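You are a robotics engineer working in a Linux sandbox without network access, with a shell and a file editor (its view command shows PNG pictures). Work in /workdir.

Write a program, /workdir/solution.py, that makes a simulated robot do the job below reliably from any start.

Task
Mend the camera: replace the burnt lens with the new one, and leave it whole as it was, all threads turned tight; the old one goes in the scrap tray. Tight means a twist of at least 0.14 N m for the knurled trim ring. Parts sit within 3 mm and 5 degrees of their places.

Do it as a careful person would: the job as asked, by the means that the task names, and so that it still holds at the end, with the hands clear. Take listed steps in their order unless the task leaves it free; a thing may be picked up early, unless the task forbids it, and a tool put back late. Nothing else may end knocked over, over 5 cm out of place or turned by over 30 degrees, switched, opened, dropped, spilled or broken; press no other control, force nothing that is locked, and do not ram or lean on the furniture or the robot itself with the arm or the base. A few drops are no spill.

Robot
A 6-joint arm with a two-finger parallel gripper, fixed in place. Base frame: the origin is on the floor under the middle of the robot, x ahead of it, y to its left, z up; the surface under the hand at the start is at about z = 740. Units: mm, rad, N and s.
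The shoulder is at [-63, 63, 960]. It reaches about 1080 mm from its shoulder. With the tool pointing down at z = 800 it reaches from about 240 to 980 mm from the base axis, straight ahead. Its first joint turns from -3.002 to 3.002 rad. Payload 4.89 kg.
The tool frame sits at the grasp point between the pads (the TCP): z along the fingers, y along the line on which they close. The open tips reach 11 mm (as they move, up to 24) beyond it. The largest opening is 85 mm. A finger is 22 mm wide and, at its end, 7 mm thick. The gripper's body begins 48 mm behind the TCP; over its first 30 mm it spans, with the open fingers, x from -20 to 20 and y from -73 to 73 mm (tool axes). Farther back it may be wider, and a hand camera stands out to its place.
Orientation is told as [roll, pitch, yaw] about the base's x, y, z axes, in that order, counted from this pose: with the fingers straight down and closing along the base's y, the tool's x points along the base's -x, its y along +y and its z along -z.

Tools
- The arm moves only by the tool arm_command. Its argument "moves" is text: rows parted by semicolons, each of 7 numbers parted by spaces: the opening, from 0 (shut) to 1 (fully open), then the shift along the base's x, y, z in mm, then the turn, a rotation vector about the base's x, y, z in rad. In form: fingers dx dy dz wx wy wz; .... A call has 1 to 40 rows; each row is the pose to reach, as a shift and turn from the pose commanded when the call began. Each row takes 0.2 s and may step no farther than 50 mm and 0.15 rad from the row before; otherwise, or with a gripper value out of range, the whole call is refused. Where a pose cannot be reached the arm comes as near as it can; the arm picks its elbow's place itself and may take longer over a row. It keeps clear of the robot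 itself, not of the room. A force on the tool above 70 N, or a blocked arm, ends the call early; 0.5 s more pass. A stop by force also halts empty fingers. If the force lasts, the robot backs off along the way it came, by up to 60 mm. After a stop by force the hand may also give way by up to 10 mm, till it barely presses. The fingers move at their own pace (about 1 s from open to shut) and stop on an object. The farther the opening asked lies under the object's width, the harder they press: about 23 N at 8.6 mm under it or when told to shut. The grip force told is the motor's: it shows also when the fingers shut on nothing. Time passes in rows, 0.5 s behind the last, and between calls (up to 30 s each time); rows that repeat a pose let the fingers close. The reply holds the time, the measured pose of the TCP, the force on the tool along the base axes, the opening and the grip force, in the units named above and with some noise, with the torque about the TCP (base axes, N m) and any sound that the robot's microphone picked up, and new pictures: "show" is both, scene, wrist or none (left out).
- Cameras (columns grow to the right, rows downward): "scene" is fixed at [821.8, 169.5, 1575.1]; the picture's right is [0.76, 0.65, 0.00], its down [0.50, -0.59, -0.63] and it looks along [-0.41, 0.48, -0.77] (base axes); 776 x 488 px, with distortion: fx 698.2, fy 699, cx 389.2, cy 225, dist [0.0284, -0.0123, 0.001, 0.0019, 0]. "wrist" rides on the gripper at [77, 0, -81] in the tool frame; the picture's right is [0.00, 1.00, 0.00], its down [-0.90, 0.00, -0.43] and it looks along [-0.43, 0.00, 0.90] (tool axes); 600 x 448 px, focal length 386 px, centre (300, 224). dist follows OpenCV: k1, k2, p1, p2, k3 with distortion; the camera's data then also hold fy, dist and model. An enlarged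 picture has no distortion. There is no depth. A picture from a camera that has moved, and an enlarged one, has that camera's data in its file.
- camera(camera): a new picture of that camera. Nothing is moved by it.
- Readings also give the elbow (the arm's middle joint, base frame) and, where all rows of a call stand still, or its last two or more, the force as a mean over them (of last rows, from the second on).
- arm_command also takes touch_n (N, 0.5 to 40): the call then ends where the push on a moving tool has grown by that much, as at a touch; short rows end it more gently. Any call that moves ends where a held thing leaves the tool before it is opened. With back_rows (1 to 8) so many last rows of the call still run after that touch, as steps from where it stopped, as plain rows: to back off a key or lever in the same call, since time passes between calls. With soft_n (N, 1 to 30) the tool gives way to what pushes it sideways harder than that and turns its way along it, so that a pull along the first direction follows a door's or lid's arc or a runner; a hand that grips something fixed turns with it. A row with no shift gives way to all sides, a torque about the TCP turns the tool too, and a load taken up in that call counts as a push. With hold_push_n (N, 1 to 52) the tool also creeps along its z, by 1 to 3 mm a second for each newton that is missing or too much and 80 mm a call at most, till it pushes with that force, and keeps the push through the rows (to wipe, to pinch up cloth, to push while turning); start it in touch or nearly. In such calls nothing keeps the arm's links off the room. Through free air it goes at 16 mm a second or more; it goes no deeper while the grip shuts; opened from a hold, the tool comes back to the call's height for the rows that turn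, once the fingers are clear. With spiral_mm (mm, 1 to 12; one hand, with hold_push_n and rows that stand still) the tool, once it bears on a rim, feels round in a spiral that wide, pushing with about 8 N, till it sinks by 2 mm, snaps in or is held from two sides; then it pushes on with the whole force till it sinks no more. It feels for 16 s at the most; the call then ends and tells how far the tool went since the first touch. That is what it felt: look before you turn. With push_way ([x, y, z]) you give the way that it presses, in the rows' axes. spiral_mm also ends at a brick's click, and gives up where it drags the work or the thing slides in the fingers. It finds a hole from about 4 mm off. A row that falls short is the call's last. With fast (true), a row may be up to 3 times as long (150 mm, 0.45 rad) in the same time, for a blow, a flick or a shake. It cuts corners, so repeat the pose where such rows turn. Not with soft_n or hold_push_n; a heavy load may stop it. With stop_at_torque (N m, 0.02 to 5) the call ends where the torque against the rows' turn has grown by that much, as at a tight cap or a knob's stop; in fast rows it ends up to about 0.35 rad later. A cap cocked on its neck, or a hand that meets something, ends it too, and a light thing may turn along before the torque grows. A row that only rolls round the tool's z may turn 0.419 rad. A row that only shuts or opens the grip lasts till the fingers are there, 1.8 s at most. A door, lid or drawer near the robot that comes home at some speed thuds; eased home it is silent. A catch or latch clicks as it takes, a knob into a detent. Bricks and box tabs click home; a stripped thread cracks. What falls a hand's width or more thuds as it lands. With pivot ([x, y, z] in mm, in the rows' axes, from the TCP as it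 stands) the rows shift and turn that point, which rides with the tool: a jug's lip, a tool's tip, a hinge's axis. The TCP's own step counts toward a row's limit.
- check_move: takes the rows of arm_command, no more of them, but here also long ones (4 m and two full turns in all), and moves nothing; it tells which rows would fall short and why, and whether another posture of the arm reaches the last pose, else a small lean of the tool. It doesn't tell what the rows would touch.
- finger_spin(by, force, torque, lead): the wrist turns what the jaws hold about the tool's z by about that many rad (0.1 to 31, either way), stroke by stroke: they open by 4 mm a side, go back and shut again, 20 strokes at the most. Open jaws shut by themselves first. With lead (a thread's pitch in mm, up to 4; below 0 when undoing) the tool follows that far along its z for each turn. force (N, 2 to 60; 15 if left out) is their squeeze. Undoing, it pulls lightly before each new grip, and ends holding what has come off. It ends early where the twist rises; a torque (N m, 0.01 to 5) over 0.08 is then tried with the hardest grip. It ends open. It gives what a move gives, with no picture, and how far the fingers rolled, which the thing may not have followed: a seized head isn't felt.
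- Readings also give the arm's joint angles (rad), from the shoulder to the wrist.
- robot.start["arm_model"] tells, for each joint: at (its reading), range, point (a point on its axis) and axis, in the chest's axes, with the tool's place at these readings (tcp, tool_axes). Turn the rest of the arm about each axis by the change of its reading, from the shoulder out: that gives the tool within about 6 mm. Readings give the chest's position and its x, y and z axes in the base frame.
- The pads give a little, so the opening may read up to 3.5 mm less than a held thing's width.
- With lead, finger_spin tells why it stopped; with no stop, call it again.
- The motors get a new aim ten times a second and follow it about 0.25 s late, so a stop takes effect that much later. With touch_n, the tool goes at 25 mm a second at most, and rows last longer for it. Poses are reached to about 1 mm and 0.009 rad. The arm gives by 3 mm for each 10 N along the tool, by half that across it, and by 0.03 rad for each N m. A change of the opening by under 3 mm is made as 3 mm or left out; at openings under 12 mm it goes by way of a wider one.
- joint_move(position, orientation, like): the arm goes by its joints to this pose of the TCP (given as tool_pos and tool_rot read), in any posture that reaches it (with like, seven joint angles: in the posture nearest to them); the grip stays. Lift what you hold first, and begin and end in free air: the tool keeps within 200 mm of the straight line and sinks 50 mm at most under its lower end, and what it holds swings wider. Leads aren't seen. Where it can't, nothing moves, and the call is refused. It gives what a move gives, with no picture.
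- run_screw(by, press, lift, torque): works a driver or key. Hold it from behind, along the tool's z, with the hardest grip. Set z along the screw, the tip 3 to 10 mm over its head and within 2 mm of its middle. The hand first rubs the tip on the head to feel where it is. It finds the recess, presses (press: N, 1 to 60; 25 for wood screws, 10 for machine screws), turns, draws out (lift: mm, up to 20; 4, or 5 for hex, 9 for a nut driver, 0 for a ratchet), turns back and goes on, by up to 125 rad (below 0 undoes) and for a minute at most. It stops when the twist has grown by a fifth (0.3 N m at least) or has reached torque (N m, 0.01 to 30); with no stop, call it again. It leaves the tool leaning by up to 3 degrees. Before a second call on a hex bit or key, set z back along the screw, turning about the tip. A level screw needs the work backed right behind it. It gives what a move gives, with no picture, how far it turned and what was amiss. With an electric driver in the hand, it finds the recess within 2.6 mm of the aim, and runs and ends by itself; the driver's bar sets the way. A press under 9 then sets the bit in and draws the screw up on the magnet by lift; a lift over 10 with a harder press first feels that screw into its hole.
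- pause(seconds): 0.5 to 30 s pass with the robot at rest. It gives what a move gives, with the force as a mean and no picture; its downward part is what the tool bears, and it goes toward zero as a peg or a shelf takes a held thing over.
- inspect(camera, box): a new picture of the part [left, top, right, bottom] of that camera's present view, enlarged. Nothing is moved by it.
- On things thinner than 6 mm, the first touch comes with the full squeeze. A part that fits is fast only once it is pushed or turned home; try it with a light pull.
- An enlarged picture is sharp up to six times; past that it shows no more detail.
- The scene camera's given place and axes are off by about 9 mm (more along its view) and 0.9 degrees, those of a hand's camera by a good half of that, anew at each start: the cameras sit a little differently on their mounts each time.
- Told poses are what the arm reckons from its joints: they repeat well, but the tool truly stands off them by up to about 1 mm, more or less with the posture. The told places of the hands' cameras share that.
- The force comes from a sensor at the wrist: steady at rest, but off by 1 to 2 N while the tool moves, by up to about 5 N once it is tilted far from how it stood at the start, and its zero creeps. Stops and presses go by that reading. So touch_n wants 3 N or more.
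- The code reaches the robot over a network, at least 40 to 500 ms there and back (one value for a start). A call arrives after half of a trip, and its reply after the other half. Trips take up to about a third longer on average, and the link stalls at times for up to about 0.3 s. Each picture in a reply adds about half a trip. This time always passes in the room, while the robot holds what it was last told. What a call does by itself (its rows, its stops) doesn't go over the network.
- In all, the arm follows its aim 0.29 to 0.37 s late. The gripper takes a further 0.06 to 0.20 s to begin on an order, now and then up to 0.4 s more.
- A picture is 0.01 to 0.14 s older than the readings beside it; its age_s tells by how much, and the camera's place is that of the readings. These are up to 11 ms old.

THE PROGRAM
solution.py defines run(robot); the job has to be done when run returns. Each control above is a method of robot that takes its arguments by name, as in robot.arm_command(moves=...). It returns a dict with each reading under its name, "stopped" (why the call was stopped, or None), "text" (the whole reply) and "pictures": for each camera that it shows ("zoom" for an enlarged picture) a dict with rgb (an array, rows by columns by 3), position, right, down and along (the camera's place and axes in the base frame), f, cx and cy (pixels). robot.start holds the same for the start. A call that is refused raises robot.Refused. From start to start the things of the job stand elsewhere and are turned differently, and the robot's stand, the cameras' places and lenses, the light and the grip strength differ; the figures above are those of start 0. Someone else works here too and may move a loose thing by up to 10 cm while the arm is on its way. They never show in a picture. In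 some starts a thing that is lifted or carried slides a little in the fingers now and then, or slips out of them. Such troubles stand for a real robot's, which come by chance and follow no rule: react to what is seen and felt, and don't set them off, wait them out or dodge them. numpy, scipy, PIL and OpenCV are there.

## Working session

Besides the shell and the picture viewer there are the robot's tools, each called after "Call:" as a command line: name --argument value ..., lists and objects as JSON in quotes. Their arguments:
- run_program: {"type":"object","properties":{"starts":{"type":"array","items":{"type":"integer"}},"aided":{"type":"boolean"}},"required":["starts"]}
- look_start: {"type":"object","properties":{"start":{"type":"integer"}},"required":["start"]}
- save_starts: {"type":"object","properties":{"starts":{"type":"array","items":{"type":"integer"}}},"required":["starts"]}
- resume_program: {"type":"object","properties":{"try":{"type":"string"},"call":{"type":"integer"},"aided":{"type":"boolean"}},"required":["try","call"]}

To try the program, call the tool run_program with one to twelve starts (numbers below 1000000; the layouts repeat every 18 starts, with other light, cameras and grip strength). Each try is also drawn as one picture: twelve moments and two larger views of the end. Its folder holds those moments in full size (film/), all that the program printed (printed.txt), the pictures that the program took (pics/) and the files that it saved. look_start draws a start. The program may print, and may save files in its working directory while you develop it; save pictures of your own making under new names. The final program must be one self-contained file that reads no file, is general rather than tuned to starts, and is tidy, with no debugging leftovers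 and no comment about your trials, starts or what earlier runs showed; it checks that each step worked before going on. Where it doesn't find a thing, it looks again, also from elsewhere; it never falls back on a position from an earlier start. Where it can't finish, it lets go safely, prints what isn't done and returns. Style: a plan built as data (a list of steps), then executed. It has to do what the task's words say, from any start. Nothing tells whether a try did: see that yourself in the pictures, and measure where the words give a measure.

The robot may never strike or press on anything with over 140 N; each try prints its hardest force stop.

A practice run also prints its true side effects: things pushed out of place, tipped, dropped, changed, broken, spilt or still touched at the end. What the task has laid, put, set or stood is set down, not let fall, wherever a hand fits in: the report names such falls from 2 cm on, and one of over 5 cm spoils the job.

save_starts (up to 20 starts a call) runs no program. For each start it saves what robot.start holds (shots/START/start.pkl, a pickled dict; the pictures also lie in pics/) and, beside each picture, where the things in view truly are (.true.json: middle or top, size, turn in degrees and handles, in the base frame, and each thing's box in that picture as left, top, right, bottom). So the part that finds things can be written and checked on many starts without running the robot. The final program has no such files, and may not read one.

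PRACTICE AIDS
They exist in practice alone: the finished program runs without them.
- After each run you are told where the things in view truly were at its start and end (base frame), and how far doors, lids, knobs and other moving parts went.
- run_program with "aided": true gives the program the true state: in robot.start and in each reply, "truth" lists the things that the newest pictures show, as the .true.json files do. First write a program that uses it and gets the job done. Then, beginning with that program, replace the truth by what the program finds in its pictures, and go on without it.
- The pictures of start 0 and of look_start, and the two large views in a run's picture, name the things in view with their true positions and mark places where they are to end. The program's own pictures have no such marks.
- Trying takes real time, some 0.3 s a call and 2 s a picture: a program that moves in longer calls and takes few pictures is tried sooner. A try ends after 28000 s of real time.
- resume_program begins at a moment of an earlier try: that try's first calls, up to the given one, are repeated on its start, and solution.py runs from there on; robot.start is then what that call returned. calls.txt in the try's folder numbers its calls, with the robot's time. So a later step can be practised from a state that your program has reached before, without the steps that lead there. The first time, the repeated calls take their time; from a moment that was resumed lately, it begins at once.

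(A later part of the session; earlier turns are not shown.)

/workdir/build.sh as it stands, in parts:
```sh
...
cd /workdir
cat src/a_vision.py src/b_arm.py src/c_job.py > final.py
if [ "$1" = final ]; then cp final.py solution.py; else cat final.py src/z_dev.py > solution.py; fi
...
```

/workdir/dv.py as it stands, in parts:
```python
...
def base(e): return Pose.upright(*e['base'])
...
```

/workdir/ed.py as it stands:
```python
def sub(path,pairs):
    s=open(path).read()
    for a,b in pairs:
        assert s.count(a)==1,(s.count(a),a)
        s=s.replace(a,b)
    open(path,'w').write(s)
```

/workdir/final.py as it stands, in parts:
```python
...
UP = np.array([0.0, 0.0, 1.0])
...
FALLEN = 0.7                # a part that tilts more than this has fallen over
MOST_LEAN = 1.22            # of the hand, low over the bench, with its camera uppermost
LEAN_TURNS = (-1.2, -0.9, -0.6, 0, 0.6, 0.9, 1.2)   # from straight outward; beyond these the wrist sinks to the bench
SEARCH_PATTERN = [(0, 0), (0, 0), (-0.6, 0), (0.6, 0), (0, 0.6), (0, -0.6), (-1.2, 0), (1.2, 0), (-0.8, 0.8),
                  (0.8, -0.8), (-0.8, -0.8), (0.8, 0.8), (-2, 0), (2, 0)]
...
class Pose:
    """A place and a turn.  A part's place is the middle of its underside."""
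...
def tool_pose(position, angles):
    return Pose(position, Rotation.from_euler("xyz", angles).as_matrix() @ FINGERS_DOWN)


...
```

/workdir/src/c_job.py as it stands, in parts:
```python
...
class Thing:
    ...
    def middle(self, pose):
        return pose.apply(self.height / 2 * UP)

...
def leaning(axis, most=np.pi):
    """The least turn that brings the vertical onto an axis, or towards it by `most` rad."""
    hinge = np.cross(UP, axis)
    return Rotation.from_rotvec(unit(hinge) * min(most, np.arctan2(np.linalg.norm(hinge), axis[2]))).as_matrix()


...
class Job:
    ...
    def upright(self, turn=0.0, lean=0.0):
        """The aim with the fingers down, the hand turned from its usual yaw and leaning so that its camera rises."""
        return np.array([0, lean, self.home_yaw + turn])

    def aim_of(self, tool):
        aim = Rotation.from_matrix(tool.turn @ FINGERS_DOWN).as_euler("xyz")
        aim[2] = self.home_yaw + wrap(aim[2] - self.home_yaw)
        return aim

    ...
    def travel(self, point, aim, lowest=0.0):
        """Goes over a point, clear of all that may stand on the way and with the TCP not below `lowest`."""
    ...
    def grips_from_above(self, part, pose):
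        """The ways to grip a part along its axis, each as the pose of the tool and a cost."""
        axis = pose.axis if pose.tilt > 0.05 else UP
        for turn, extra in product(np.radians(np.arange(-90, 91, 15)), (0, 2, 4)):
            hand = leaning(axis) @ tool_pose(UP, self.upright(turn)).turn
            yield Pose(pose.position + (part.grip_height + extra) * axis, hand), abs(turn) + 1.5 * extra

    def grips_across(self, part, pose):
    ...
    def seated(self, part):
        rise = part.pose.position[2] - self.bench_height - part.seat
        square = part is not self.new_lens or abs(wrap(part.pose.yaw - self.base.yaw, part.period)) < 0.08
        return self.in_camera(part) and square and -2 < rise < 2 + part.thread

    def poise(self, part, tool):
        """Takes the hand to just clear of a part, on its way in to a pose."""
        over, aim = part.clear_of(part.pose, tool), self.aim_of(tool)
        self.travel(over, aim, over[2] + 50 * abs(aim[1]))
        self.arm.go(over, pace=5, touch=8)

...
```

```bash
cd /workdir && sed -n 420,900p src/c_job.py
```

```text
            cost = (apart(cells, self.base.position) + np.maximum(outward + 50, 0)
                    + 6 * np.maximum(radius + 45 - room, 0))
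            choices = (at_height(cell, self.bench_height) for cell in cells[np.argsort(cost)[:200:10]])
            spot = next((spot for spot in choices if self.arm.reaches(spot + 100 * UP, self.upright())), None)
            if spot is None:
                break
            self.travel(spot, self.upright())
            if not self.bench.strike_out(self.look_round(), spot, radius + 12):
                return spot
        raise Trouble("there is no free place on the bench")

    # ------------------------------------------------------------ finding things

    def mask(self, view, things, base_top, margin):
        for thing in things:
            view.cover(thing.corners(thing.pose), margin)
        view.cover(self.base.apply(np.vstack([base_top, base_top * [1, 1, 0]])), margin)
        return view

    def mask_held(self, view):
        if self.held:
            view.cover(self.held.corners(self.held_pose()), margin=6)
        return view

    def look_round(self):
        return self.mask_held(self.camera.wide(margin=4))

    def examine(self, thing, guess, radius=10):
        """The pose of a thing that lies about as guessed, from a close-up; None if it is not there."""
        view = self.mask_held(self.camera.close_up(thing.middle(guess), thing.radius + radius + 8))
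        place = at_height(thing.middle(guess), self.bench_height)
        pose, quality = guess, 0.0
        for fitter, start in ((fit_level, Pose.upright(place, guess.yaw)), (fit_fallen, place), (fit_askew, guess)):
            other, better = fitter(view, thing, start, radius)
            if better > quality + 0.12 and self.could_lie(thing, other) and thing.coloured_right(view, other):
                pose, quality = other, better
            if max(quality, better) > thing.sure + 0.2 or thing is self.tray:
                break
        sure = 0.45 if FALLEN < pose.tilt < np.pi - FALLEN else thing.sure
        return pose.spun_like(thing.pose or guess, thing.period) if quality > sure else None

    def could_lie(self, thing, pose):
        """Whether a pose keeps a thing out of the bench and the camera's base."""
        corners = thing.corners(pose)
        ground = self.bench_height + 25 * (apart(corners, self.base.position) < 30)
        return (corners[:, 2] - ground).min() > -6

    def spot(self, thing, view, centre, radius, tilts=(0,)):
        """The poses round a point at which a wide view may show a thing."""
        centre, pace = at_height(centre, self.bench_height), max(2.5, thing.radius / 12)
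        guesses = sweep(view, thing.outline, thing.rests(tilts), centre, radius, pace, count=3)
        return [guess for score, guess in guesses if score > 0.25]

    def verify(self, thing, guesses, radius=10):
        """The first pose of a thing that a close-up bears out; None if there is none."""
        return next(filter(None, (self.examine(thing, guess, radius) for guess in guesses)), None)

    def sightings_of(self, thing):
        """Tries one place after the other: on the camera, round the thing's last place, everywhere."""
        centre = (thing.pose or self.base).position
        if isinstance(thing, Part) and thing.pose and apart(centre, self.base.position) < 50:
            self.stand_back(self.base.position, 10, 110)
            yield self.check_mounted(thing)
            yield self.examine(thing, self.base.shifted((thing.seat + 4) * UP), 16)
        for back, side in ((0, 0), (90, 0), (30, -80)):
            self.stand_back(centre, back, 170, side)
            yield self.scan(thing, self.look_round(), centre, 170)
        for view in self.overlook((400, 130), (400, -130), (40, -200), (40, 200)):
            yield self.scan(thing, view, self.base.position, 400)

    def scan(self, thing, view, centre, radius):
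        """Looks for a thing between the others: standing, newly on the bench, fallen into the tray or onto the base."""
        others = [other for other in self.standing() if other is not thing]
        self.mask(view, [other for other in others if other is not self.tray], discs((33, 25)), margin=1)
        guesses = self.spot(thing, view, centre, radius)
        if self.bench and thing.falls:
            for pose in (self.tray.pose, self.base):
                guesses += self.spot(thing, view, pose.position, 70, thing.falls)
            for place in self.bench.newcomers(self.mask(view, others, BASE_TOP, margin=3))[2::-1]:
                parallax = (view.eye - place) * thing.height / 2 / (view.eye - place)[2]
                guesses.insert(0, Pose.upright(at_height(place + parallax, self.bench_height)))
        return self.verify(thing, guesses, radius=14)

    def search(self, thing):
        if not self.held:
            self.arm.set_fingers(FULL_OPENING)
        pose = next(filter(None, self.sightings_of(thing)), None)
        if not pose:
            raise Trouble(f"the {thing.name} is not to be seen")
        thing.pose = pose

    def confirm(self, thing, pose):
        """Notes where a thing was seen, or searches for it if it was not."""
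        if pose:
            thing.pose = pose
        else:
            self.search(thing)

    def find_tray(self):
        self.stand_back(self.tray.pose.position, -20, 80)
        self.confirm(self.tray, self.examine(self.tray, self.tray.pose, 15))

    def in_camera(self, part):
        """Whether a part was last seen standing on the camera's axis."""
        return part is not self.held and apart(part.pose.position, self.base.position) < 3 and part.pose.tilt < 0.07

    def seated(self, part):
        rise = part.pose.position[2] - self.bench_height - part.seat
        square = part is not self.new_lens or abs(wrap(part.pose.yaw - self.base.yaw, part.period)) < 0.08
        return self.in_camera(part) and square and -2 < rise < 2 + part.thread

    def poise(self, part, tool):
        """Takes the hand to just clear of a part, on its way in to a pose."""
        over, aim = part.clear_of(part.pose, tool), self.aim_of(tool)
        self.travel(over, aim, over[2] + 50 * abs(aim[1]))
        self.arm.go(over, pace=5, touch=8)

    def hover_over(self, part):
        """Brings the open hand over a part, wherever it now is, and gives the tool's pose for the grip."""
        for _ in range(6):
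            last = part.pose
            self.arm.set_fingers(part.opening_at(last))
            if self.in_camera(part):
                tool = tool_pose(last.position + part.grip_height * UP, self.upright())
                self.travel(tool.position, self.upright())
                pose = self.check_mounted(part)
            else:
                tool = self.best_hand(part, last)
                above = tool_pose(part.middle(last), [0, 0, self.aim_of(tool)[2]])
                self.poise(part, above if last.tilt > FALLEN else tool)
                pose = self.examine(part, last)
            self.confirm(part, pose)
            shift = part.middle(part.pose) - part.middle(last)
            if np.linalg.norm(shift) < 4 and part.pose.axis @ last.axis > 0.99:
                if pose and pose.tilt < FALLEN:
                    return tool.shifted(shift)
                self.arm.set_fingers(part.opening_at(part.pose))
                tool = self.best_hand(part, part.pose)
                self.poise(part, tool)
                return tool
        raise Trouble(f"the {part.name} does not stay in one place")

    def check_mounted(self, part):
        """The pose of a part that should sit in its place, from a close-up; None if it is not there."""
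        expected = Pose.upright(self.base.position + part.seat * UP, part.pose.yaw)
        view = self.camera.close_up(part.middle(expected), part.radius + 12)
        poses = [expected.shifted(height * UP).spun(yaw) for height in (0, 3, 7, 12, 17) for yaw in part.yaws]
        guesses = [pose for _, pose in match(view, part.mounted_outline, poses, grid(3, 0.75), 0.5, 4, 0)]
        askew, better = best_fit([view], part.mounted_outline, [expected, *guesses], LOOSE)
        places = [expected.position, (expected.position + at_height(askew.position, expected.position[2])) / 2]
        level = [Pose.upright(place, pose.yaw) for place in places for pose in (expected, askew)]
        pose, quality = best_fit([view], part.mounted_outline, level, LEVEL)
        if better > quality + 0.1 or (part is self.trim and better > quality - 0.05):
            pose, quality = askew, better
            if part is self.dome:
                pose = Pose.upright(part.middle(askew) - part.height / 2 * UP)
        return pose.spun_like(expected, part.period) if quality > 0.47 else None

    # ------------------------------------------------------------ handling

    def held_pose(self):
        return self.arm.tool.carry(self.grip)

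    def reach_round(self, part):
        """Puts the open fingers round a part."""
        tool = self.hover_over(part)
        part.home = part.home or part.pose
        self.arm.settle(tool.apply(tool.local(self.arm.position) * UP), 1.0)
        touched = self.arm.lower(tool.position, pace=2.5, touch=6, leg=15, back=-tool.axis)
        if touched and np.linalg.norm(self.arm.position - tool.position) > 3:
            raise Trouble(f"the fingers have met something on their way round the {part.name}")
        self.arm.settle(tool.position, 0.5)

    def take_hold(self, part):
        width = part.width_at(part.pose)
        self.arm.set_fingers(width - part.squeeze)
        if abs(self.arm.gap - width) > 3.5 or not self.arm.holds():
            self.arm.set_fingers(width + part.slack)
            raise Trouble(f"the fingers have missed the {part.name}")
        self.arm.gripping = True
        seen = self.arm.tool.relative(part.pose)
        square = seen.nudged(np.array([0, 0, 0, *np.cross(seen.axis, seen.axis * [1, 0, 1])]))
        self.held, self.grip = part, square.shifted(part.middle(seen) * [1, 0, 1] - part.middle(square))

    def pick_up(self, part):
        """Lifts a part and has it hang upright from the hand."""
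        for _ in range(5):
            self.lift(part)
            if abs(self.hanging_tilt()) < FALLEN:
                return
            self.turn_over()
        raise Trouble(f"the {part.name} cannot be stood upright")

    def lift(self, part):
        if self.held is not part:
            if self.held:
                self.lay_aside(self.held)
            self.reach_round(part)
            self.take_hold(part)
        pose = self.held_pose()
        clear = self.bench_height + (part.entry + 4 if apart(pose.position, self.base.position) < 30 else 15)
        rise = clear - part.corners(pose)[:, 2].min()
        if rise > 0 and self.arm.move(self.arm.position + rise * UP, pace=3, touch=40):
            raise Trouble(f"the {part.name} does not come free")
        self.measure_grip()

    def hanging_tilt(self):
        """By how much the hand has to lean for the held part to be upright."""
        return np.arctan2(self.grip.axis[0], -self.grip.axis[2])

    def turn_over(self):
        """Lays the held part down with the hand leaning sideways: upright, or failing that on its side."""
        part, spot = self.held, self.free_spot(60)
        self.measure_grip()
        tilt = self.hanging_tilt()
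        on_edge = np.pi / 2 in part.falls and tilt > 2
        lean = np.clip(tilt - np.pi / 2 * on_edge, 0, MOST_LEAN) * (tilt < 3.0)
        outward = np.arctan2(spot[1], spot[0])
        tools = [self.resting(tool_pose(spot, [0, lean, outward + turn]), spot[2]) for turn in LEAN_TURNS]
        self.put_down(self.roomiest(part, self.arm.gap, [(tool, 0) for tool in tools]))
        if part.pose.tilt < 0.9:
            part.pose = Pose.upright(at_height(part.pose.position, spot[2]))

    def measure_grip(self):
        """Sees how the held part sits in the fingers, where it may have slid or swung.  Gives the view."""
        part, tool, last = self.held, self.arm.tool, self.held_pose()
        outline = part.outline
        if part is self.dome:
            outline = partial(outline, squeeze=max(0.0, 1 - self.arm.gap / 46.9) * self.grip.turn[1])
        view = self.camera.close_up(part.middle(last), part.radius + 18)
        x, y, z = tool.turn.T
        still = np.zeros(3)
        slight = np.array([[*0.3 * x, *still], [*0.7 * y, *still], [*still, *0.1 * last.axis]])
        slid = np.vstack([slight, [[*3 * x, *still], [*3 * z, *still], [*still, *0.1 * y], [*still, *0.01 * x]]])
        spun = [last.spun(spin) for spin in (part.yaws if part is self.trim else [0])]
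        swung = [pose.nudged(np.array([*still, *swing * y]))
                 for swing in np.radians(np.arange(-40, 41, 5)) for pose in spun]
        guesses = match(view, outline, swung, grid(15, 1.2) @ np.array([x, z, y]), 0.8, count=4, spacing=0)
        pose, quality = best_fit([view], outline, spun, slight)
        other, better = best_fit([view], outline, [pose] + [guess for _, guess in guesses], slid)
        if better > quality + 0.12:
            pose, quality = other, better
        if quality > 0.7 * part.sure:
            self.grip = tool.relative(pose.spun_like(last, part.period))
        return view

    def hand_for(self, target, most=0.4):
        """The pose of the tool that brings the held part to an upright pose, leaning by `most` rad at most."""
        hanging = FINGERS_DOWN @ self.grip.turn
        lean = leaning(hanging[:, 2], most if hanging[2, 2] < np.cos(0.025) else 0).T
        yaw = target.yaw - Pose(UP, leaning(hanging[:, 2]).T @ hanging).yaw
        turn = Pose.upright(UP, yaw).turn @ lean @ FINGERS_DOWN
        return Pose(target.position - turn @ self.grip.position, turn)

    def turn_needed(self, target):
        """How far from its usual yaw the hand has to turn to bring the held part to a pose."""
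        return self.aim_of(self.hand_for(target))[2] - self.home_yaw

    def release(self):
        part = self.held
        part.pose, self.held = self.held_pose(), None
        self.arm.set_fingers(self.arm.gap + part.slack)
        self.arm.go(part.clear_of(part.pose, self.arm.tool), pace=8)

    def resting(self, tool, height):
        """The tool's pose raised or lowered until the held part or the fingers just rest at a height."""
        points = np.vstack([self.held.corners(tool.carry(self.grip)), fingertips(tool, self.arm.gap)])
        return tool.shifted((height - points[:, 2].min()) * UP)

    def put_down(self, tool):
        """Lowers the held part until it touches, with the tool about at a pose, and lets go of it."""
        down = tool.position
        self.arm.go(at_height(down, self.arm.position[2]), self.aim_of(tool))
        floor = down + (self.bench_height - 6 - fingertips(tool, self.arm.gap)[:, 2].min()) * UP
        touched = self.arm.lower(down + 4 * UP, pace=3, touch=5) or self.arm.lower(floor, pace=0.8, touch=3.5)
        if not touched or self.arm.position[2] > down[2] + 10:
            self.arm.go(self.arm.position + 25 * UP)
            self.bench.plain &= apart(self.bench.cells, down) > 10
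            raise Trouble(f"the {self.held.name} has not come to rest")
        self.release()

    def set_down(self, spot):
        """Stands the held part on a level surface and sees that it has stayed there."""
        part, target = self.held, Pose.upright(spot)
        self.measure_grip()
        turn = self.aim_of(self.best_hand(part, target))[2] - self.home_yaw
        self.put_down(self.resting(self.hand_for(target.spun(turn - self.turn_needed(target))), spot[2]))
        part.pose = Pose.upright(at_height(part.pose.position, spot[2]), part.pose.yaw)
        part.pose = self.examine(part, part.pose) or part.pose

    def sight_dome(self, view):
        """Notes where the dome stands, which has play, as seen through the held trim ring.  Tells if it is there."""
        guesses = [self.base.shifted(self.dome.seat * UP + shift) for shift in grid(1.2, 1.2)]
        pose, quality = best_fit([view], self.dome.mounted_outline, guesses, LEVEL)
        there = quality > 0.47 and apart(pose.position, self.base.position) < 3
        if there:
            self.dome.pose = Pose.upright(pose.position)
        return there

    def tool_for(self, foot):
        """Where the TCP has to be for the held part's underside to be at a point."""
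        return foot - self.arm.tool.turn @ self.grip.position

    def line_up(self, seat, offset, tolerance):
        """Brings the held part level and just over what it goes on.  Tells whether it got there untouched."""
        part = self.held
        centre = (part.guide.pose if part.guide else self.base).position
        mouth = Pose(at_height(centre + offset, self.bench_height + part.entry + 3), seat.turn)
        tool = self.hand_for(mouth)
        if np.abs(self.aim_of(tool) - self.arm.aim).max() > 0.01:
            self.arm.go(at_height(tool.position, self.arm.position[2]), self.aim_of(tool))
        over = self.tool_for(mouth.position)
        if self.arm.position[2] > over[2] + 1.5:
            self.arm.settle(over, 0.8)
            if self.arm.lower(over, pace=3, touch=5, leg=20):
                return False
        self.arm.settle(over, tolerance)
        return True

    def sink_to(self, height):
        """Lowers the held part straight down to a height over the bench.  Tells whether it got there untouched."""
        goal = self.tool_for(self.base.position + height * UP)
        return not self.arm.move(at_height(self.arm.position, goal[2]), pace=1, touch=3.5)

    def insert(self, seat):
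        """Feels the held part into its place, trying a little to each side if it does not go in."""
        part, ahead = self.held, heading(self.arm.aim[2])
        offsets = [forth * ahead + side * np.cross(UP, ahead) for forth, side in SEARCH_PATTERN]
        self.measure_grip()
        self.line_up(seat, offsets[0], 1.0)
        for trial, offset in enumerate(offsets):
            view = self.measure_grip()
            guide_there = part is not self.trim or self.sight_dome(view)
            if self.line_up(seat, offset, 0.35) and self.sink_to(max(part.entry - 8, part.seat + 2)):
                if part.guide:
                    self.arm.settle(self.tool_for(seat.position + offset), 0.35)
                self.sink_to(part.seat - 1.5)
            height = self.held_pose().position[2] - self.bench_height
            if height < part.seat + part.thread + min(part.guided, 1.3 + trial / 2):
                return
            self.arm.go(self.arm.position + max(3, part.entry + 3 - height) * UP, pace=3)
            if not guide_there:
                break
        self.lay_aside(part)
        raise Trouble(f"the {part.name} does not go in")

    # ------------------------------------------------------------ the steps

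    def unscrew(self, part):
        if not self.in_camera(part):
            return
        self.reach_round(part)
        for _ in range(3):
            stop = self.arm.spin(by=-25, force=30, lead=-THREAD_PITCH)
            part.pose = part.pose.spun(-self.arm.reply.get("fingers rolled", 0.0))
            if "come off" in stop:
                part.pose = Pose.upright(self.arm.position - (part.grip_height + 1) * UP, part.pose.yaw)
                self.take_hold(part)
                return
        self.arm.set_fingers(part.width + part.slack)
        raise Trouble(f"the {part.name} has not come off its thread")

    def lay_aside(self, part):
        self.pick_up(part)
        self.set_down(self.free_spot(part.radius))

    def in_tray(self, part):
        x, y, z = self.tray.pose.local(part.middle(part.pose))
        return part is not self.held and abs(x) < 52 and abs(y) < 47 and z < 22

    def scrap(self, part):
        if not self.in_tray(part):
            self.pick_up(part)
            self.find_tray()
            self.travel(self.tray.pose.position, self.upright())
            self.set_down(at_height(self.tray.pose.position, self.bench_height + TRAY_FLOOR))
        self.check_scrap(part)

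    def check_scrap(self, part):
        self.arm.set_fingers(FULL_OPENING)
        self.find_tray()
        self.confirm(part, self.examine(part, part.pose))
        if not self.in_tray(part):
            raise Trouble(f"the {part.name} is not in the tray")

    def check_seat(self, part):
        """Looks whether a part that was left in its place is still there."""
        if self.seated(part):
            self.travel(self.base.position, self.upright())
            self.confirm(part, self.check_mounted(part))

    def install(self, part):
        """Puts a part in its place, turned as it was, once all that goes under it is in place."""
        if self.seated(part):
            return
        if part.guide and not self.held and apart(part.pose.position, self.base.position) > 50:
            self.check_seat(part.guide)
            self.install(part.guide)
        self.pick_up(part)
        seat = Pose.upright(self.base.position + part.seat * UP, part.home.yaw)
        if abs(self.turn_needed(seat)) > 1.1:
            seat = seat.spun_like(seat.spun(-self.turn_needed(seat)), part.period)
        tool = self.hand_for(seat)
        self.travel(tool.position, self.aim_of(tool))
        self.insert(seat)
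        self.release()
        self.confirm(part, self.check_mounted(part))
        if not self.seated(part):
            raise Trouble(f"the {part.name} does not sit right")

    def tighten(self, part):
        self.install(part)
        self.reach_round(part)
        for _ in range(3):
            stop = self.arm.spin(by=20, force=20, lead=THREAD_PITCH, torque=TIGHTENING_TORQUE)
            if stop:
                break
        self.arm.set_fingers(FULL_OPENING)
        self.arm.go(self.arm.position + 45 * UP, pace=8)
        self.arm.go(aim=self.upright())
        self.confirm(part, self.check_mounted(part))
        if "torque asked for" not in stop or not self.seated(part) or (part.pose.position - part.home.position)[2] > 1.2:
            self.unscrew(part)
            raise Trouble(f"the {part.name} has not gone tight on its seat")

    def withdraw(self):
        self.stand_back(self.base.position, 150, 190)

    # ------------------------------------------------------------ when things go wrong

    def take_stock(self):
        """Finds out whether the part is still in the fingers."""
        self.arm.gripping = False
        self.arm.move()
        if self.held and not self.arm.holds():
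            pose = self.held_pose()
            self.held.pose = Pose.upright(at_height(pose.position, self.bench_height), pose.yaw)
            lost, self.held = self.held, None
            self.arm.go(self.arm.position + 15 * UP)
            self.arm.set_fingers(FULL_OPENING)
            self.search(lost)
        self.arm.gripping = self.held is not None

    def attempt(self, action, *arguments):
        for trial in range(6):
            try:
                if trial:
                    self.take_stock()
                action(self, *arguments)
                return True
            except (Trouble, self.robot.Refused, ValueError, IndexError) as trouble:
                print("Trouble:", trouble)
        return False

    def let_go(self):
        """Lowers the held part until it rests on whatever is under it, and opens the fingers."""
        if self.held:
            self.arm.lower(at_height(self.arm.position, self.bench_height + 15), pace=2, touch=4)
            self.release()

    def give_up(self):
        if self.held and not self.attempt(Job.lay_aside, self.held):
            self.attempt(Job.let_go)
        self.attempt(Job.withdraw)


def plan(job):
    return [
        ("find the camera", Job.find_camera),
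        ("calibrate the wrist camera", Job.calibrate_camera),
        ("find the tray, the new lens and free room", Job.survey),
        ("feel the height of the bench", Job.feel_bench),
        ("unscrew the trim ring", Job.unscrew, job.trim),
        ("lay the trim ring aside", Job.lay_aside, job.trim),
        ("lay the dome aside", Job.lay_aside, job.dome),
        ("lay the lamp ring aside", Job.lay_aside, job.lamp),
        ("put the burnt lens in the scrap tray", Job.scrap, job.old_lens),
        ("measure the empty socket", Job.measure_socket),
        ("put the new lens in", Job.install, job.new_lens),
        ("put the lamp ring back", Job.install, job.lamp),
        ("put the dome back", Job.install, job.dome),
```

```bash
cd /workdir && sed -n 900,930p src/c_job.py; cat h_near.py; cat h_drop.py; cat src/z_dev.py; cat lg.sh; cat rep.py; cat ed.py
```

```text
        ("put the dome back", Job.install, job.dome),
        ("put the trim ring back", Job.install, job.trim),
        ("turn the trim ring tight", Job.tighten, job.trim),
        ("see that the burnt lens is still in the tray", Job.scrap, job.old_lens),
        ("take the hand away", Job.withdraw),
    ]


def run(robot):
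    job = Job(robot)
    steps = plan(job)
    for index, (description, *step) in enumerate(steps):
        if not job.attempt(*step):
            job.give_up()
            print("Not done:", "; ".join(later[0] for later in steps[index:]))
            return
    print("The camera is mended.")

# ---- awkward drop test
_D = {}
def _let_fall(job, part, key):
    rng = _D.setdefault('rng', np.random.default_rng(abs(hash(tuple(job.base.position.round(3)))) % 2**32))
    if _D.get((part.name, key)): return
    job.pick_up(part)
    if rng.random() < 0.7: p = job.base.position + rng.uniform(25, 70) * heading(rng.uniform(0, 6.3))
    else: p = job.tray.pose.apply(rectangle(60, 55, 20)[0][rng.integers(80)])
    job.travel(p, job.upright(rng.uniform(-.5, .5)), job.bench_height + rng.uniform(80, 110))
    _D[part.name, key] = 1
    job.arm.set_fingers(85)
    print('! FELL', part.name, (p - job.base.position).round(), 'call', _S['calls'])
    raise Trouble('test')
_srch = Job.search
def _sw(self, thing):
    c = _S['calls']
    try: _srch(self, thing)
    finally: print('! searched', thing.name, c, '->', _S['calls'], _f(thing.pose), (thing.middle(thing.pose) - self.base.position).round(), _tr(thing.name))
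Job.search = _sw
_plan0 = _plan
def _plan(job):
    s = _plan0(job); T = lambda p, n: [('drop ' + p.name, _let_fall, p, k) for k in range(n)]
    return s[:8] + T(job.old_lens, 2) + s[8:10] + T(job.new_lens, 2) + [s[10]] + T(job.lamp, 1) + [s[11]] + T(job.dome, 1) + [s[12]] + T(job.trim, 1) + s[13:]

# ---- drop test
_D = dict(rng=None, todo=None, n=0)
_getattr = _Robot.__getattr__
def _ga(s, n):
    g = _getattr(s, n)
    if n != 'arm_command': return g
    def h(**k):
        j = _S['job']
        if _D['rng'] is None:
            _D['rng'] = rng = np.random.default_rng(abs(hash(tuple(s.start['force']) + tuple(s.start['tool_pos']))) % 2**32)
            _D['todo'] = {int(i): int(rng.integers(0, 3)) for i in rng.choice(DROP_STEPS, DROPS, replace=False)}
        rows = [[float(v) for v in r.split()] for r in k['moves'].split(';')]
        st = _S.get('step')
        if j and j.held and j.arm.gripping and st in _D['todo'] and np.linalg.norm(rows[-1][1:4]) > 12 and rows[-1][3] > -3:
            _D['todo'][st] -= 1
            if _D['todo'][st] < 0 or np.linalg.norm(rows[-1][1:3]) > 100 and _D['rng'].random() < .6:
                del _D['todo'][st]
                i = int(_D['rng'].integers(0, len(rows) - 1)); o = min(1, (j.held.width + 8) / 85)
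                new = rows[:i] + [[o] + rows[min(m, i + 2, len(rows) - 1)][1:] for m in range(i, i + 6)]
                r = g(moves=';'.join(' '.join('%.4f' % v for v in q) for q in new[:40]))
                p = tool_pose(r['tool_pos'], r['tool_rot']).carry(j.grip).position - j.base.position
                r = g(moves=';'.join(['%.4f 0 0 0 0 0 0' % rows[0][0]] * 2))
                print('! DROP', j.held.name, 'at', p.round(0), 'call', _S['calls'])
                r = dict(r); r['stopped'] = 'test drop'
                return r
        return g(**k)
    return h
_Robot.__getattr__ = _ga
_srch = Job.search
def _sw(self, thing):
    c = _S['calls']
    try: _srch(self, thing)
    finally: print('! searched', thing.name, c, '->', _S['calls'], _f(thing.pose), _tr(thing.name))
Job.search = _sw
DROP_STEPS, DROPS = [5, 6, 7, 8, 10, 11, 12, 13], 2


# ---- practice only
import pickle, time, traceback
_run = run
import builtins
_LOG = open('log.txt', 'w')
def print(*a, **k):
    builtins.print(*a, file=_LOG, flush=True)
    if str(a[0]).startswith(('Trouble', 'Not done', 'The camera', 'Traceback', '!')): builtins.print(*a)
_NAMES = {"trim ring": "knurled trim ring", "dome": "clear dome", "scrap tray": "wdc scrap"}
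_S = dict(truth={}, calls=0, views=[], depth=0, job=None, t=0)
class _Robot:
    def __init__(s, r):
        s.r = r; s.Refused = r.Refused; s.start = RESUME['reply'] if RESUME else r.start; s.seen(r.start)
    def seen(s, r):
        _S['t'] = r.get('time_s', _S['t'])
        for t in r.get('truth') or []:
            o = _S['truth'].get(t['name']); j = _S['job']
            k = 'centre' if 'centre' in t else 'top'
            h = j and j.held and _NAMES.get(j.held.name, j.held.name)
            if o and t['name'] not in (h, 'leaflet', _S.get('lastheld')) and k in t and np.linalg.norm(np.subtract(o[k], t[k])) > 5:
                print('   MOVED', t['name'], o[k], '->', t[k], t.get('yaw'), t.get('tilt'), 'call', _S['calls'])
            _S['truth'][t['name']] = t
        if _S['job'] and r.get('pictures'): _S['lastheld'] = _S['job'].held and _NAMES.get(_S['job'].held.name, _S['job'].held.name)
    def __getattr__(s, n):
        f = getattr(s.r, n)
        def g(**k):
            _S['calls'] += 1
            r = f(**k); s.seen(r)
            if n == 'finger_spin': print('   spin', k, r['stopped'], r['tool_pos'], r['tool_rot'], r.get('fingers rolled'), r['opening'])
            elif r.get('stopped'): print('   stop@%d' % _S['calls'], r['stopped'].replace('the force on the tool changed by as much as was asked', 'touch').split('; the commanded')[0][:150], r['tool_pos'], r['force'], r['opening'])
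            if n != 'check_move':
                for l in r['text'].split('\n'):
                    if 'sound' in l or 'heard' in l or 'out of reach' in l or 'microphone' in l: print('   note@%d' % _S['calls'], l[:140])
            return r
        return g
def _tr(name):
    t = _S['truth'].get(_NAMES.get(name, name))
    return t and ' TRUE %s foot %s yaw %s tilt %s' % ((t.get('centre') or t['top'])[:2], t.get('foot_top_z', [0])[0], t.get('yaw'), t.get('tilt')) or ''
def _f(v):
    if isinstance(v, Pose): return '<%.1f %.1f %.1f y%.0f t%.1f>' % (*v.position, np.degrees(v.yaw), np.degrees(v.tilt))
    if isinstance(v, Thing): return v.name
    if isinstance(v, (tuple, list)): return '(' + ' '.join(_f(q) for q in v) + ')'
    if isinstance(v, np.ndarray): return str(v.round(2).tolist())
    if isinstance(v, float): return '%.2f' % v
    return '' if isinstance(v, View) or callable(v) else str(v)
def _wrap(name):
    f = getattr(Job, name)
    def g(self, *a, **k):
        _S['q'] = []
        r = f(self, *a, **k)
        th = next((q for q in a if isinstance(q, Thing)), self.held)
        if name == 'measure_grip':
            ax = self.grip.axis
            print('   grip@%d' % _S['calls'], th.name, '[%.2f %.2f %.2f]' % tuple(self.grip.position), 'pitch %.1f roll %.1f' % (np.degrees(np.arctan2(ax[0], -ax[2])), np.degrees(ax[1])), 'q', _S['q'], 'gap', self.arm.gap, 'gf', self.arm.reply.get('grip_force'), _f(self.held_pose()), _tr(th.name))
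        elif name == 'free_spot': print('   spot@%d' % _S['calls'], _f(r))
        else: print('   %s@%d' % (name, _S['calls']), th and th.name, _f(r), 'q', _S['q'], _tr(th.name) if th else '')
        return r
    setattr(Job, name, g)
for _n in ('examine', 'check_mounted', 'measure_grip', 'free_spot'): _wrap(_n)
_sd = Job.sight_dome
def _sdw(self, view):
    _S['q'] = []; r = _sd(self, view); print('   dome@%d' % _S['calls'], r, (self.dome.pose.position - self.base.position).round(2), _S['q'], _tr('dome')); return r
Job.sight_dome = _sdw
_lu = Job.line_up
def _luw(self, seat, offset, tol):
    r = _lu(self, seat, offset, tol); g = self.held.guide; c = (g.pose if g else self.base).position; a = heading(self.arm.aim[2]); d = self.held_pose().position - c
    print('   lined@%d' % _S['calls'], r, 'ahead %.2f side %.2f' % (d @ a, d @ np.cross(UP, a)), 'foot %.1f' % (self.held_pose().position[2] - self.bench_height)); return r
Job.line_up = _luw
_rel = Job.release
def _relw(self):
    print('   release@%d' % _S['calls'], self.held.name, (self.held_pose().position - self.base.position).round(1)); _rel(self)
Job.release = _relw
_bf = best_fit
def best_fit(*a, **k):
    r = _bf(*a, **k); _S.setdefault('q', []).append(round(r[1], 2)); return r
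_ff = fit_fallen
def fit_fallen(*a, **k):
    r = _ff(*a, **k); _S.setdefault('q', []).append('F%.2f' % r[1]); return r
_cal = calibrate
def calibrate(*a, **k):
    r = _cal(*a, **k); print('   cal', r[0].round(3).tolist(), _f(r[1]), np.round(r[2], 2)); return r
_view = WristCamera.view
def _v(self, picture, margin):
    n = _S['calls']; j = _S['job']
    cv2.imwrite('v%03d.png' % n, np.asarray(picture['rgb'])[..., ::-1])
    _S['views'].append(dict(call=n, file='v%03d.png' % n, pic={k: np.array(v).tolist() for k, v in picture.items() if k != 'rgb'}, fix=self.fix.tolist(), tool=self.arm.reply['tool_pos'], rot=self.arm.reply['tool_rot'], gap=self.arm.gap, margin=margin, truth=dict(_S['truth']), held=j.held and j.held.name, base=j.base and [j.base.position.tolist(), j.base.yaw], grip=j.held and [j.grip.position.tolist(), j.grip.turn.tolist()]))
    return _view(self, picture, margin)
WristCamera.view = _v
_init = Job.__init__
def _i(self, robot): _init(self, robot); _S['job'] = self
Job.__init__ = _i
_plan = plan
def _pk(p): return p and (p.position.tolist(), p.turn.tolist())
def _un(p): return p and Pose(*p)
def _save(j, index):
    b = j.bench
    st = dict(index=index, fix=j.camera.fix.tolist(), base=_pk(j.base), home_yaw=float(j.home_yaw), held=j.held and j.held.name, grip=_pk(j.grip), aim=j.arm.aim.tolist(), opening=j.arm.opening, reply={k: j.arm.reply[k] for k in ('opening', 'tool_pos', 'tool_rot', 'joint angles', 'grip_force')},
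              things={t.name: (_pk(t.pose), (isinstance(t, Part) or None), _pk(getattr(t, 'home', None))) for t in j.things}, truth=_S['truth'],
              bench=b and (b.cells[140, 140].tolist(), np.packbits(b.seen).tobytes(), np.packbits(b.plain).tobytes(), b.tint.tolist()))
    pickle.dump(st, open('state%03d.pkl' % _S['calls'], 'wb'))
def _load(j, st):
    j.camera.fix = np.array(st['fix']); j.base = _un(st['base']); j.home_yaw = st['home_yaw']; j.grip = _un(st['grip']); j.arm.aim = np.array(st['aim']); j.arm.opening = st['opening']
    for t in j.things:
        p, m, h = st['things'][t.name]; t.pose = _un(p)
        if m is not None: t.home = _un(h)
        if t.name == st['held']: j.held = t; j.arm.gripping = True
    c, seen, plain, tint = st['bench']; b = j.bench = BenchMap(np.array(c)); b.tint = np.array(tint)
    b.seen, b.plain = (np.unpackbits(np.frombuffer(q, np.uint8))[:b.seen.size].reshape(b.seen.shape) > 0 for q in (seen, plain))
    _S['truth'] = st['truth']
    j.measure_socket_done = True
RESUME = None
def HOOK(job, steps): pass
def plan(job):
    def named(i, d, f):
        def g(*a):
            print('== %s @%d t=%.0f cpu=%.0f' % (d, _S['calls'], _S['t'], time.process_time())); _S['step'] = i; _save(job, i); return f(*a)
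        return g
    steps = [(d, named(i, d, f), *a) for i, (d, f, *a) in enumerate(_plan(job))]
    if RESUME:
        _load(job, RESUME); steps = steps[RESUME['index']:]
        steps = HOOK(job, steps) or steps
    return steps
_stock = Job.take_stock
def _ts(self):
    _save(self, _S['step']); print('   stock@%d' % _S['calls'], self.held and self.held.name, self.arm.position, self.arm.gap, self.arm.reply.get('grip_force')); _stock(self)
Job.take_stock = _ts
def run(robot):
    try: _run(_Robot(robot))
    except Exception: print(traceback.format_exc())
    finally:
        pickle.dump(_S['views'], open('views.pkl', 'wb'))
        b = _S['job'].bench
        if b is not None: cv2.imwrite('map.png', np.dstack([b.seen * 80, b.plain * 120, np.clip(b.room() * 3, 0, 255)]).astype(np.uint8))
#!/bin/sh
for r in "$@"; do d=/workdir/runs/$r; [ -d $d ] || d=$(ls -d /workdir/runs/$r* | head -1); echo "#### $d"; f=$d/log.txt; [ -f $f ] || f=$d/printed.txt; sed 's/stopped in row [0-9]*: touch/touch/' $f | cut -c1-190; done
import sys,re,glob,os
for d in sorted(glob.glob('/workdir/runs/%s_*'%sys.argv[1]),key=lambda s:int(s.split('start')[1])):
    out=[];hits=0;step='';ng=0
    for l in open(d+'/log.txt'):
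        l=l.rstrip()
        if l.startswith('=='): step=l; ng=0
        if re.search('Trouble|Not done|Traceback|note@',l) or ('MOVED' in l and not re.search(r'MOVED knurled trim ring .* 78\d.0\]',l)): out.append(l.strip()[:170])
        if 'stop@' in l and 'touch' not in l: out.append(l.strip()[:200])
        m=re.match(r'\s+grip@(\d+) (.*?) \[(.*?)\] pitch (\S+) roll (\S+) q (\[.*?\])',l)
        if m:
            ng+=1
            p=[float(x) for x in m[3].split()]; nom={'trim ring':21.4,'dome':28.2,'lamp ring':24,'burnt lens':33,'new lens':33}[m[2]]
            if abs(p[0])>1.8 or abs(p[2]-nom)>2 or abs(float(m[4]))>2: out.append('SLID '+l.strip().split(' gap')[0])
            if ng==3: out.append('retry in '+step)
        if 'None q' in l: hits+=1
    print('##',os.path.basename(d),step[:40],'misses',hits)
    for o in out[:14]: print('    ',o)
def sub(path,pairs):
    s=open(path).read()
    for a,b in pairs:
        assert s.count(a)==1,(s.count(a),a)
        s=s.replace(a,b)
    open(path,'w').write(s)
```

```bash
cd /workdir && cp -r src src_043 && python3 - <<'E'
from ed import sub
sub('src/c_job.py',[
('''        """The ways to grip a part along its axis, each as the pose of the tool and a cost."""
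        axis = pose.axis if pose.tilt > 0.05 else UP
        for turn, extra in product(np.radians(np.arange(-90, 91, 15)), (0, 2, 4)):
            hand = leaning(axis) @ tool_pose(UP, self.upright(turn)).turn
            yield Pose(pose.position + (part.grip_height + extra) * axis, hand), abs(turn) + 1.5 * extra
''','''        """The ways to grip a standing part, each as the pose of the tool and a cost.  The best follow its lean."""
        axes = [pose.axis, UP] if pose.tilt > 0.05 else [UP]
        for (rank, axis), turn, extra in product(enumerate(axes), np.radians(np.arange(-90, 91, 15)), (0, 2, 4)):
            hand = leaning(axis) @ tool_pose(UP, self.upright(turn)).turn
            place = part.middle(pose) + (part.grip_height + extra - part.height / 2) * axis
            yield Pose(place, hand), abs(turn) + 1.5 * extra + rank * (30 + 50 * abs(hand[:, 1] @ pose.axis))
'''),
('''                above = tool_pose(part.middle(last), [0, 0, self.aim_of(tool)[2]])
                self.poise(part, above if last.tilt > FALLEN else tool)
''','''                if last.tilt > FALLEN:
                    self.travel(part.middle(last), self.aim_of(tool) * UP)
                else:
                    self.poise(part, tool)
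'''),
('''        """Looks for a thing between the others: standing, newly on the bench, fallen into the tray or onto the base."""
''','''        """Looks for a thing between the others: standing, newly on the bench, or fallen on the tray or the base."""
'''),
('''        if "torque asked for" not in stop or not self.seated(part) or (part.pose.position - part.home.position)[2] > 1.2:
''','''        down = self.seated(part) and part.pose.position[2] < part.home.position[2] + 1.2
        if "torque asked for" not in stop or not down:
'''),
])
sub('src/a_vision.py',[
('''LEAN_TURNS = (-1.2, -0.9, -0.6, 0, 0.6, 0.9, 1.2)   # from straight outward; beyond these the wrist sinks to the bench
''','''LEAN_TURNS = (-1.2, -0.9, -0.6, 0, 0.6, 0.9, 1.2)   # from straight outward; farther round, the wrist sinks too low
'''),
])
E
./build.sh && awk 'length>120{print FILENAME": "FNR}' final.py; python3 -m pyflakes final.py 2>/dev/null || echo "no pyflakes or warnings"; cat h_near.py >> solution.py
```

```text
no pyflakes or warnings
```

Call:
run_program --starts '[69,71]' --aided true

```text
start 69: the program ran to its end; ended at 978 s after 590 calls; force stops 0; side effects: none; picture: runs/044_start69/film.png
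truly, at the start (base frame, mm): new lens middle [517.0, 519.0, 752.0], turned 6.0 degrees; lamp ring middle [610.0, 660.0, 776.0], turned 0.0 degrees; clear dome middle [610.0, 660.0, 792.0], turned 0.0 degrees; knurled trim ring middle [610.0, 660.0, 774.0], turned 0.0 degrees; burnt lens middle [610.0, 660.0, 778.0], turned 0.0 degrees; wdc scrap top [468.0, 677.0, 744.0], turned -88.0 degrees
truly, at the end (base frame, mm): new lens middle [610.0, 659.0, 778.0], turned 0.0 degrees; lamp ring middle [656.0, 770.0, 744.0], turned 52.0 degrees; clear dome middle [706.0, 480.0, 760.0], turned 0.0 degrees; knurled trim ring middle [621.0, 528.0, 747.0], turned 0.0 degrees; burnt lens middle [467.0, 676.0, 756.0], turned -125.0 degrees; wdc scrap top [468.0, 677.0, 744.0], turned -87.0 degrees; scrap tray middle [468.0, 677.0, 753.0], turned -87.0 degrees; keypad board middle [260.0, 590.0, 764.0], turned 0.0 degrees; switch plate middle [260.0, 670.0, 756.0], turned 0.0 degrees; plate holder middle [260.0, 670.0, 747.0], turned 0.0 degrees; volume knob middle [260.0, 745.0, 753.0], turned 0.0 degrees; camera parts holder middle [795.0, 680.0, 743.0], turned 0.0 degrees
! FELL burnt lens [-41.   7.   0.] call 119
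Trouble: test
! searched burnt lens 122 -> 131 <560.2 733.6 753.4 y-28 t105.1> [-55.  63.  10.]  TRUE [555.0, 724.0] foot 735.0 yaw 152.0 tilt 106
Trouble: the fingers have met something on their way round the burnt lens
Trouble: the fingers have met something on their way round the burnt lens
Trouble: the fingers have met something on their way round the burnt lens
! FELL burnt lens [ 26. -65.   0.] call 214
Trouble: test
! searched burnt lens 217 -> 222 <645.1 569.2 753.0 y-17 t107.8> [ 46. -94.   9.]  TRUE [656.0, 566.0] foot 735.0 yaw 73.0 tilt 106
! FELL new lens [  4. -42.   0.] call 313
Trouble: test
! searched new lens 316 -> 325 <590.0 563.6 753.1 y46 t108.0> [-28. -88.   9.]  TRUE [582.0, 571.0] foot 735.0 yaw 136.0 tilt 106
! FELL new lens [36. 42.  0.] call 366
Trouble: test
! searched new lens 369 -> 376 <619.4 729.4 739.8 y-4 t0.0> [ 9. 70. 12.]  TRUE [620.0, 729.0] foot 740.0 yaw -4.0 tilt 0
! FELL lamp ring [34. 57.  0.] call 412
Trouble: test
! searched lamp ring 415 -> 421 <656.2 770.0 740.0 y22 t0.0> [ 46. 110.   5.]  TRUE [656.0, 770.0] foot 740.0 yaw 52.0 tilt 0
Trouble: the fingers have missed the lamp ring
Trouble: the fingers have missed the lamp ring
Trouble: the fingers have missed the lamp ring
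Trouble: the fingers have missed the lamp ring
Trouble: the fingers have missed the lamp ring
Trouble: the fingers have missed the lamp ring
Not done: put the lamp ring back; drop dome; put the dome back; drop trim ring; put the trim ring back; turn the trim ring tight; see that the burnt lens is still in the tray; take the hand away

start 71: the program ran to its end; ended at 4029 s after 1405 calls; force stops 0; side effects: none; picture: runs/044_start71/film.png
truly, at the start (base frame, mm): new lens middle [353.0, 602.0, 752.0], turned -106.0 degrees; lamp ring middle [510.0, 660.0, 776.0], turned 0.0 degrees; clear dome middle [510.0, 660.0, 792.0], turned 0.0 degrees; knurled trim ring middle [510.0, 660.0, 774.0], turned 0.0 degrees; burnt lens middle [510.0, 660.0, 778.0], turned 0.0 degrees; wdc scrap top [340.0, 710.0, 744.0], turned 0.0 degrees; keypad board middle [160.0, 590.0, 764.0], turned 0.0 degrees; keypad case middle [-20.0, 650.0, 750.0], turned 0.0 degrees; switch plate middle [160.0, 670.0, 756.0], turned 0.0 degrees; plate holder middle [160.0, 670.0, 747.0], turned 0.0 degrees; volume knob middle [160.0, 745.0, 753.0], turned 0.0 degrees
truly, at the end (base frame, mm): new lens middle [510.0, 659.0, 778.0], turned 0.0 degrees; lamp ring middle [387.0, 773.0, 759.0], turned 18.0 degrees; clear dome middle [417.0, 525.0, 760.0], turned 0.0 degrees; knurled trim ring middle [517.0, 533.0, 747.0], turned -1.0 degrees; burnt lens middle [337.0, 709.0, 756.0], turned 68.0 degrees; wdc scrap top [337.0, 710.0, 744.0], turned 0.0 degrees; scrap tray middle [337.0, 710.0, 753.0], turned 0.0 degrees; keypad board middle [160.0, 590.0, 764.0], turned 0.0 degrees; switch plate middle [160.0, 670.0, 756.0], turned 0.0 degrees; plate holder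 middle [160.0, 670.0, 747.0], turned 0.0 degrees; camera parts holder middle [695.0, 680.0, 743.0], turned 0.0 degrees; volume knob middle [160.0, 745.0, 753.0], turned 0.0 degrees; leaflet middle [531.0, 939.0, 873.0], turned -1.0 degrees
! FELL burnt lens [ 19. -62.   0.] call 119
Trouble: test
! searched burnt lens 122 -> 134 <523.9 599.0 755.0 y7 t107.8> [ 15. -72.  11.]  TRUE [525.0, 588.0] foot 735.0 yaw 6.0 tilt 106
! FELL burnt lens [-27.  20.   0.] call 175
Trouble: test
! searched burnt lens 178 -> 188 <431.9 723.3 739.9 y24 t0.0> [-79.  64.  12.]  TRUE [431.0, 723.0] foot 740.0 yaw 24.0 tilt 0
! FELL new lens [ 32. -22.   0.] call 241
Trouble: test
! searched new lens 244 -> 253 <562.0 586.1 752.8 y80 t107.5> [ 63. -76.   9.]  TRUE [573.0, 584.0] foot 735.0 yaw -11.0 tilt 106
Trouble: the part has slipped out of the fingers
! searched new lens 276 -> 282 <556.3 417.4 753.7 y-90 t105.8> [  34. -242.   11.]  TRUE [545.0, 418.0] foot 735.0 yaw 179.0 tilt 106
! FELL new lens [-40.   9.   0.] call 322
Trouble: test
! searched new lens 325 -> 334 <478.1 776.8 754.1 y-15 t107.5> [-44. 120.  11.]  TRUE [467.0, 780.0] foot 735.0 yaw 168.0 tilt 106
! FELL lamp ring [-143.  105.    1.] call 395
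Trouble: test
! searched lamp ring 398 -> 535 <367.6 764.2 740.0 y-10 t0.0> [-143.  104.    4.]  TRUE [387.0, 773.0] foot 733.0 yaw 18.0 tilt 63
Trouble: the lamp ring is not to be seen
! searched lamp ring 542 -> 681 <367.6 764.2 740.0 y-10 t0.0> [-143.  104.    4.]  TRUE [387.0, 773.0] foot 733.0 yaw 18.0 tilt 63
Trouble: the lamp ring is not to be seen
! searched lamp ring 688 -> 827 <367.6 764.2 740.0 y-10 t0.0> [-143.  104.    4.]  TRUE [387.0, 773.0] foot 733.0 yaw 18.0 tilt 63
Trouble: the lamp ring is not to be seen
! searched lamp ring 834 -> 969 <367.6 764.2 740.0 y-10 t0.0> [-143.  104.    4.]  TRUE [387.0, 773.0] foot 733.0 yaw 18.0 tilt 63
Trouble: the lamp ring is not to be seen
! searched lamp ring 976 -> 1118 <367.6 764.2 740.0 y-10 t0.0> [-143.  104.    4.]  TRUE [387.0, 773.0] foot 733.0 yaw 18.0 tilt 63
Trouble: the lamp ring is not to be seen
! searched lamp ring 1125 -> 1259 <367.6 764.2 740.0 y-10 t0.0> [-143.  104.    4.]  TRUE [387.0, 773.0] foot 733.0 yaw 18.0 tilt 63
Trouble: the lamp ring is not to be seen
! searched lamp ring 1266 -> 1403 <367.6 764.2 740.0 y-10 t0.0> [-143.  104.    4.]  TRUE [387.0, 773.0] foot 733.0 yaw 18.0 tilt 63
Trouble: the lamp ring is not to be seen
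Not done: put the lamp ring back; drop dome; put the dome back; drop trim ring; put the trim ring back; turn the trim ring tight; see that the burnt lens is still in the tray; take the hand away
```

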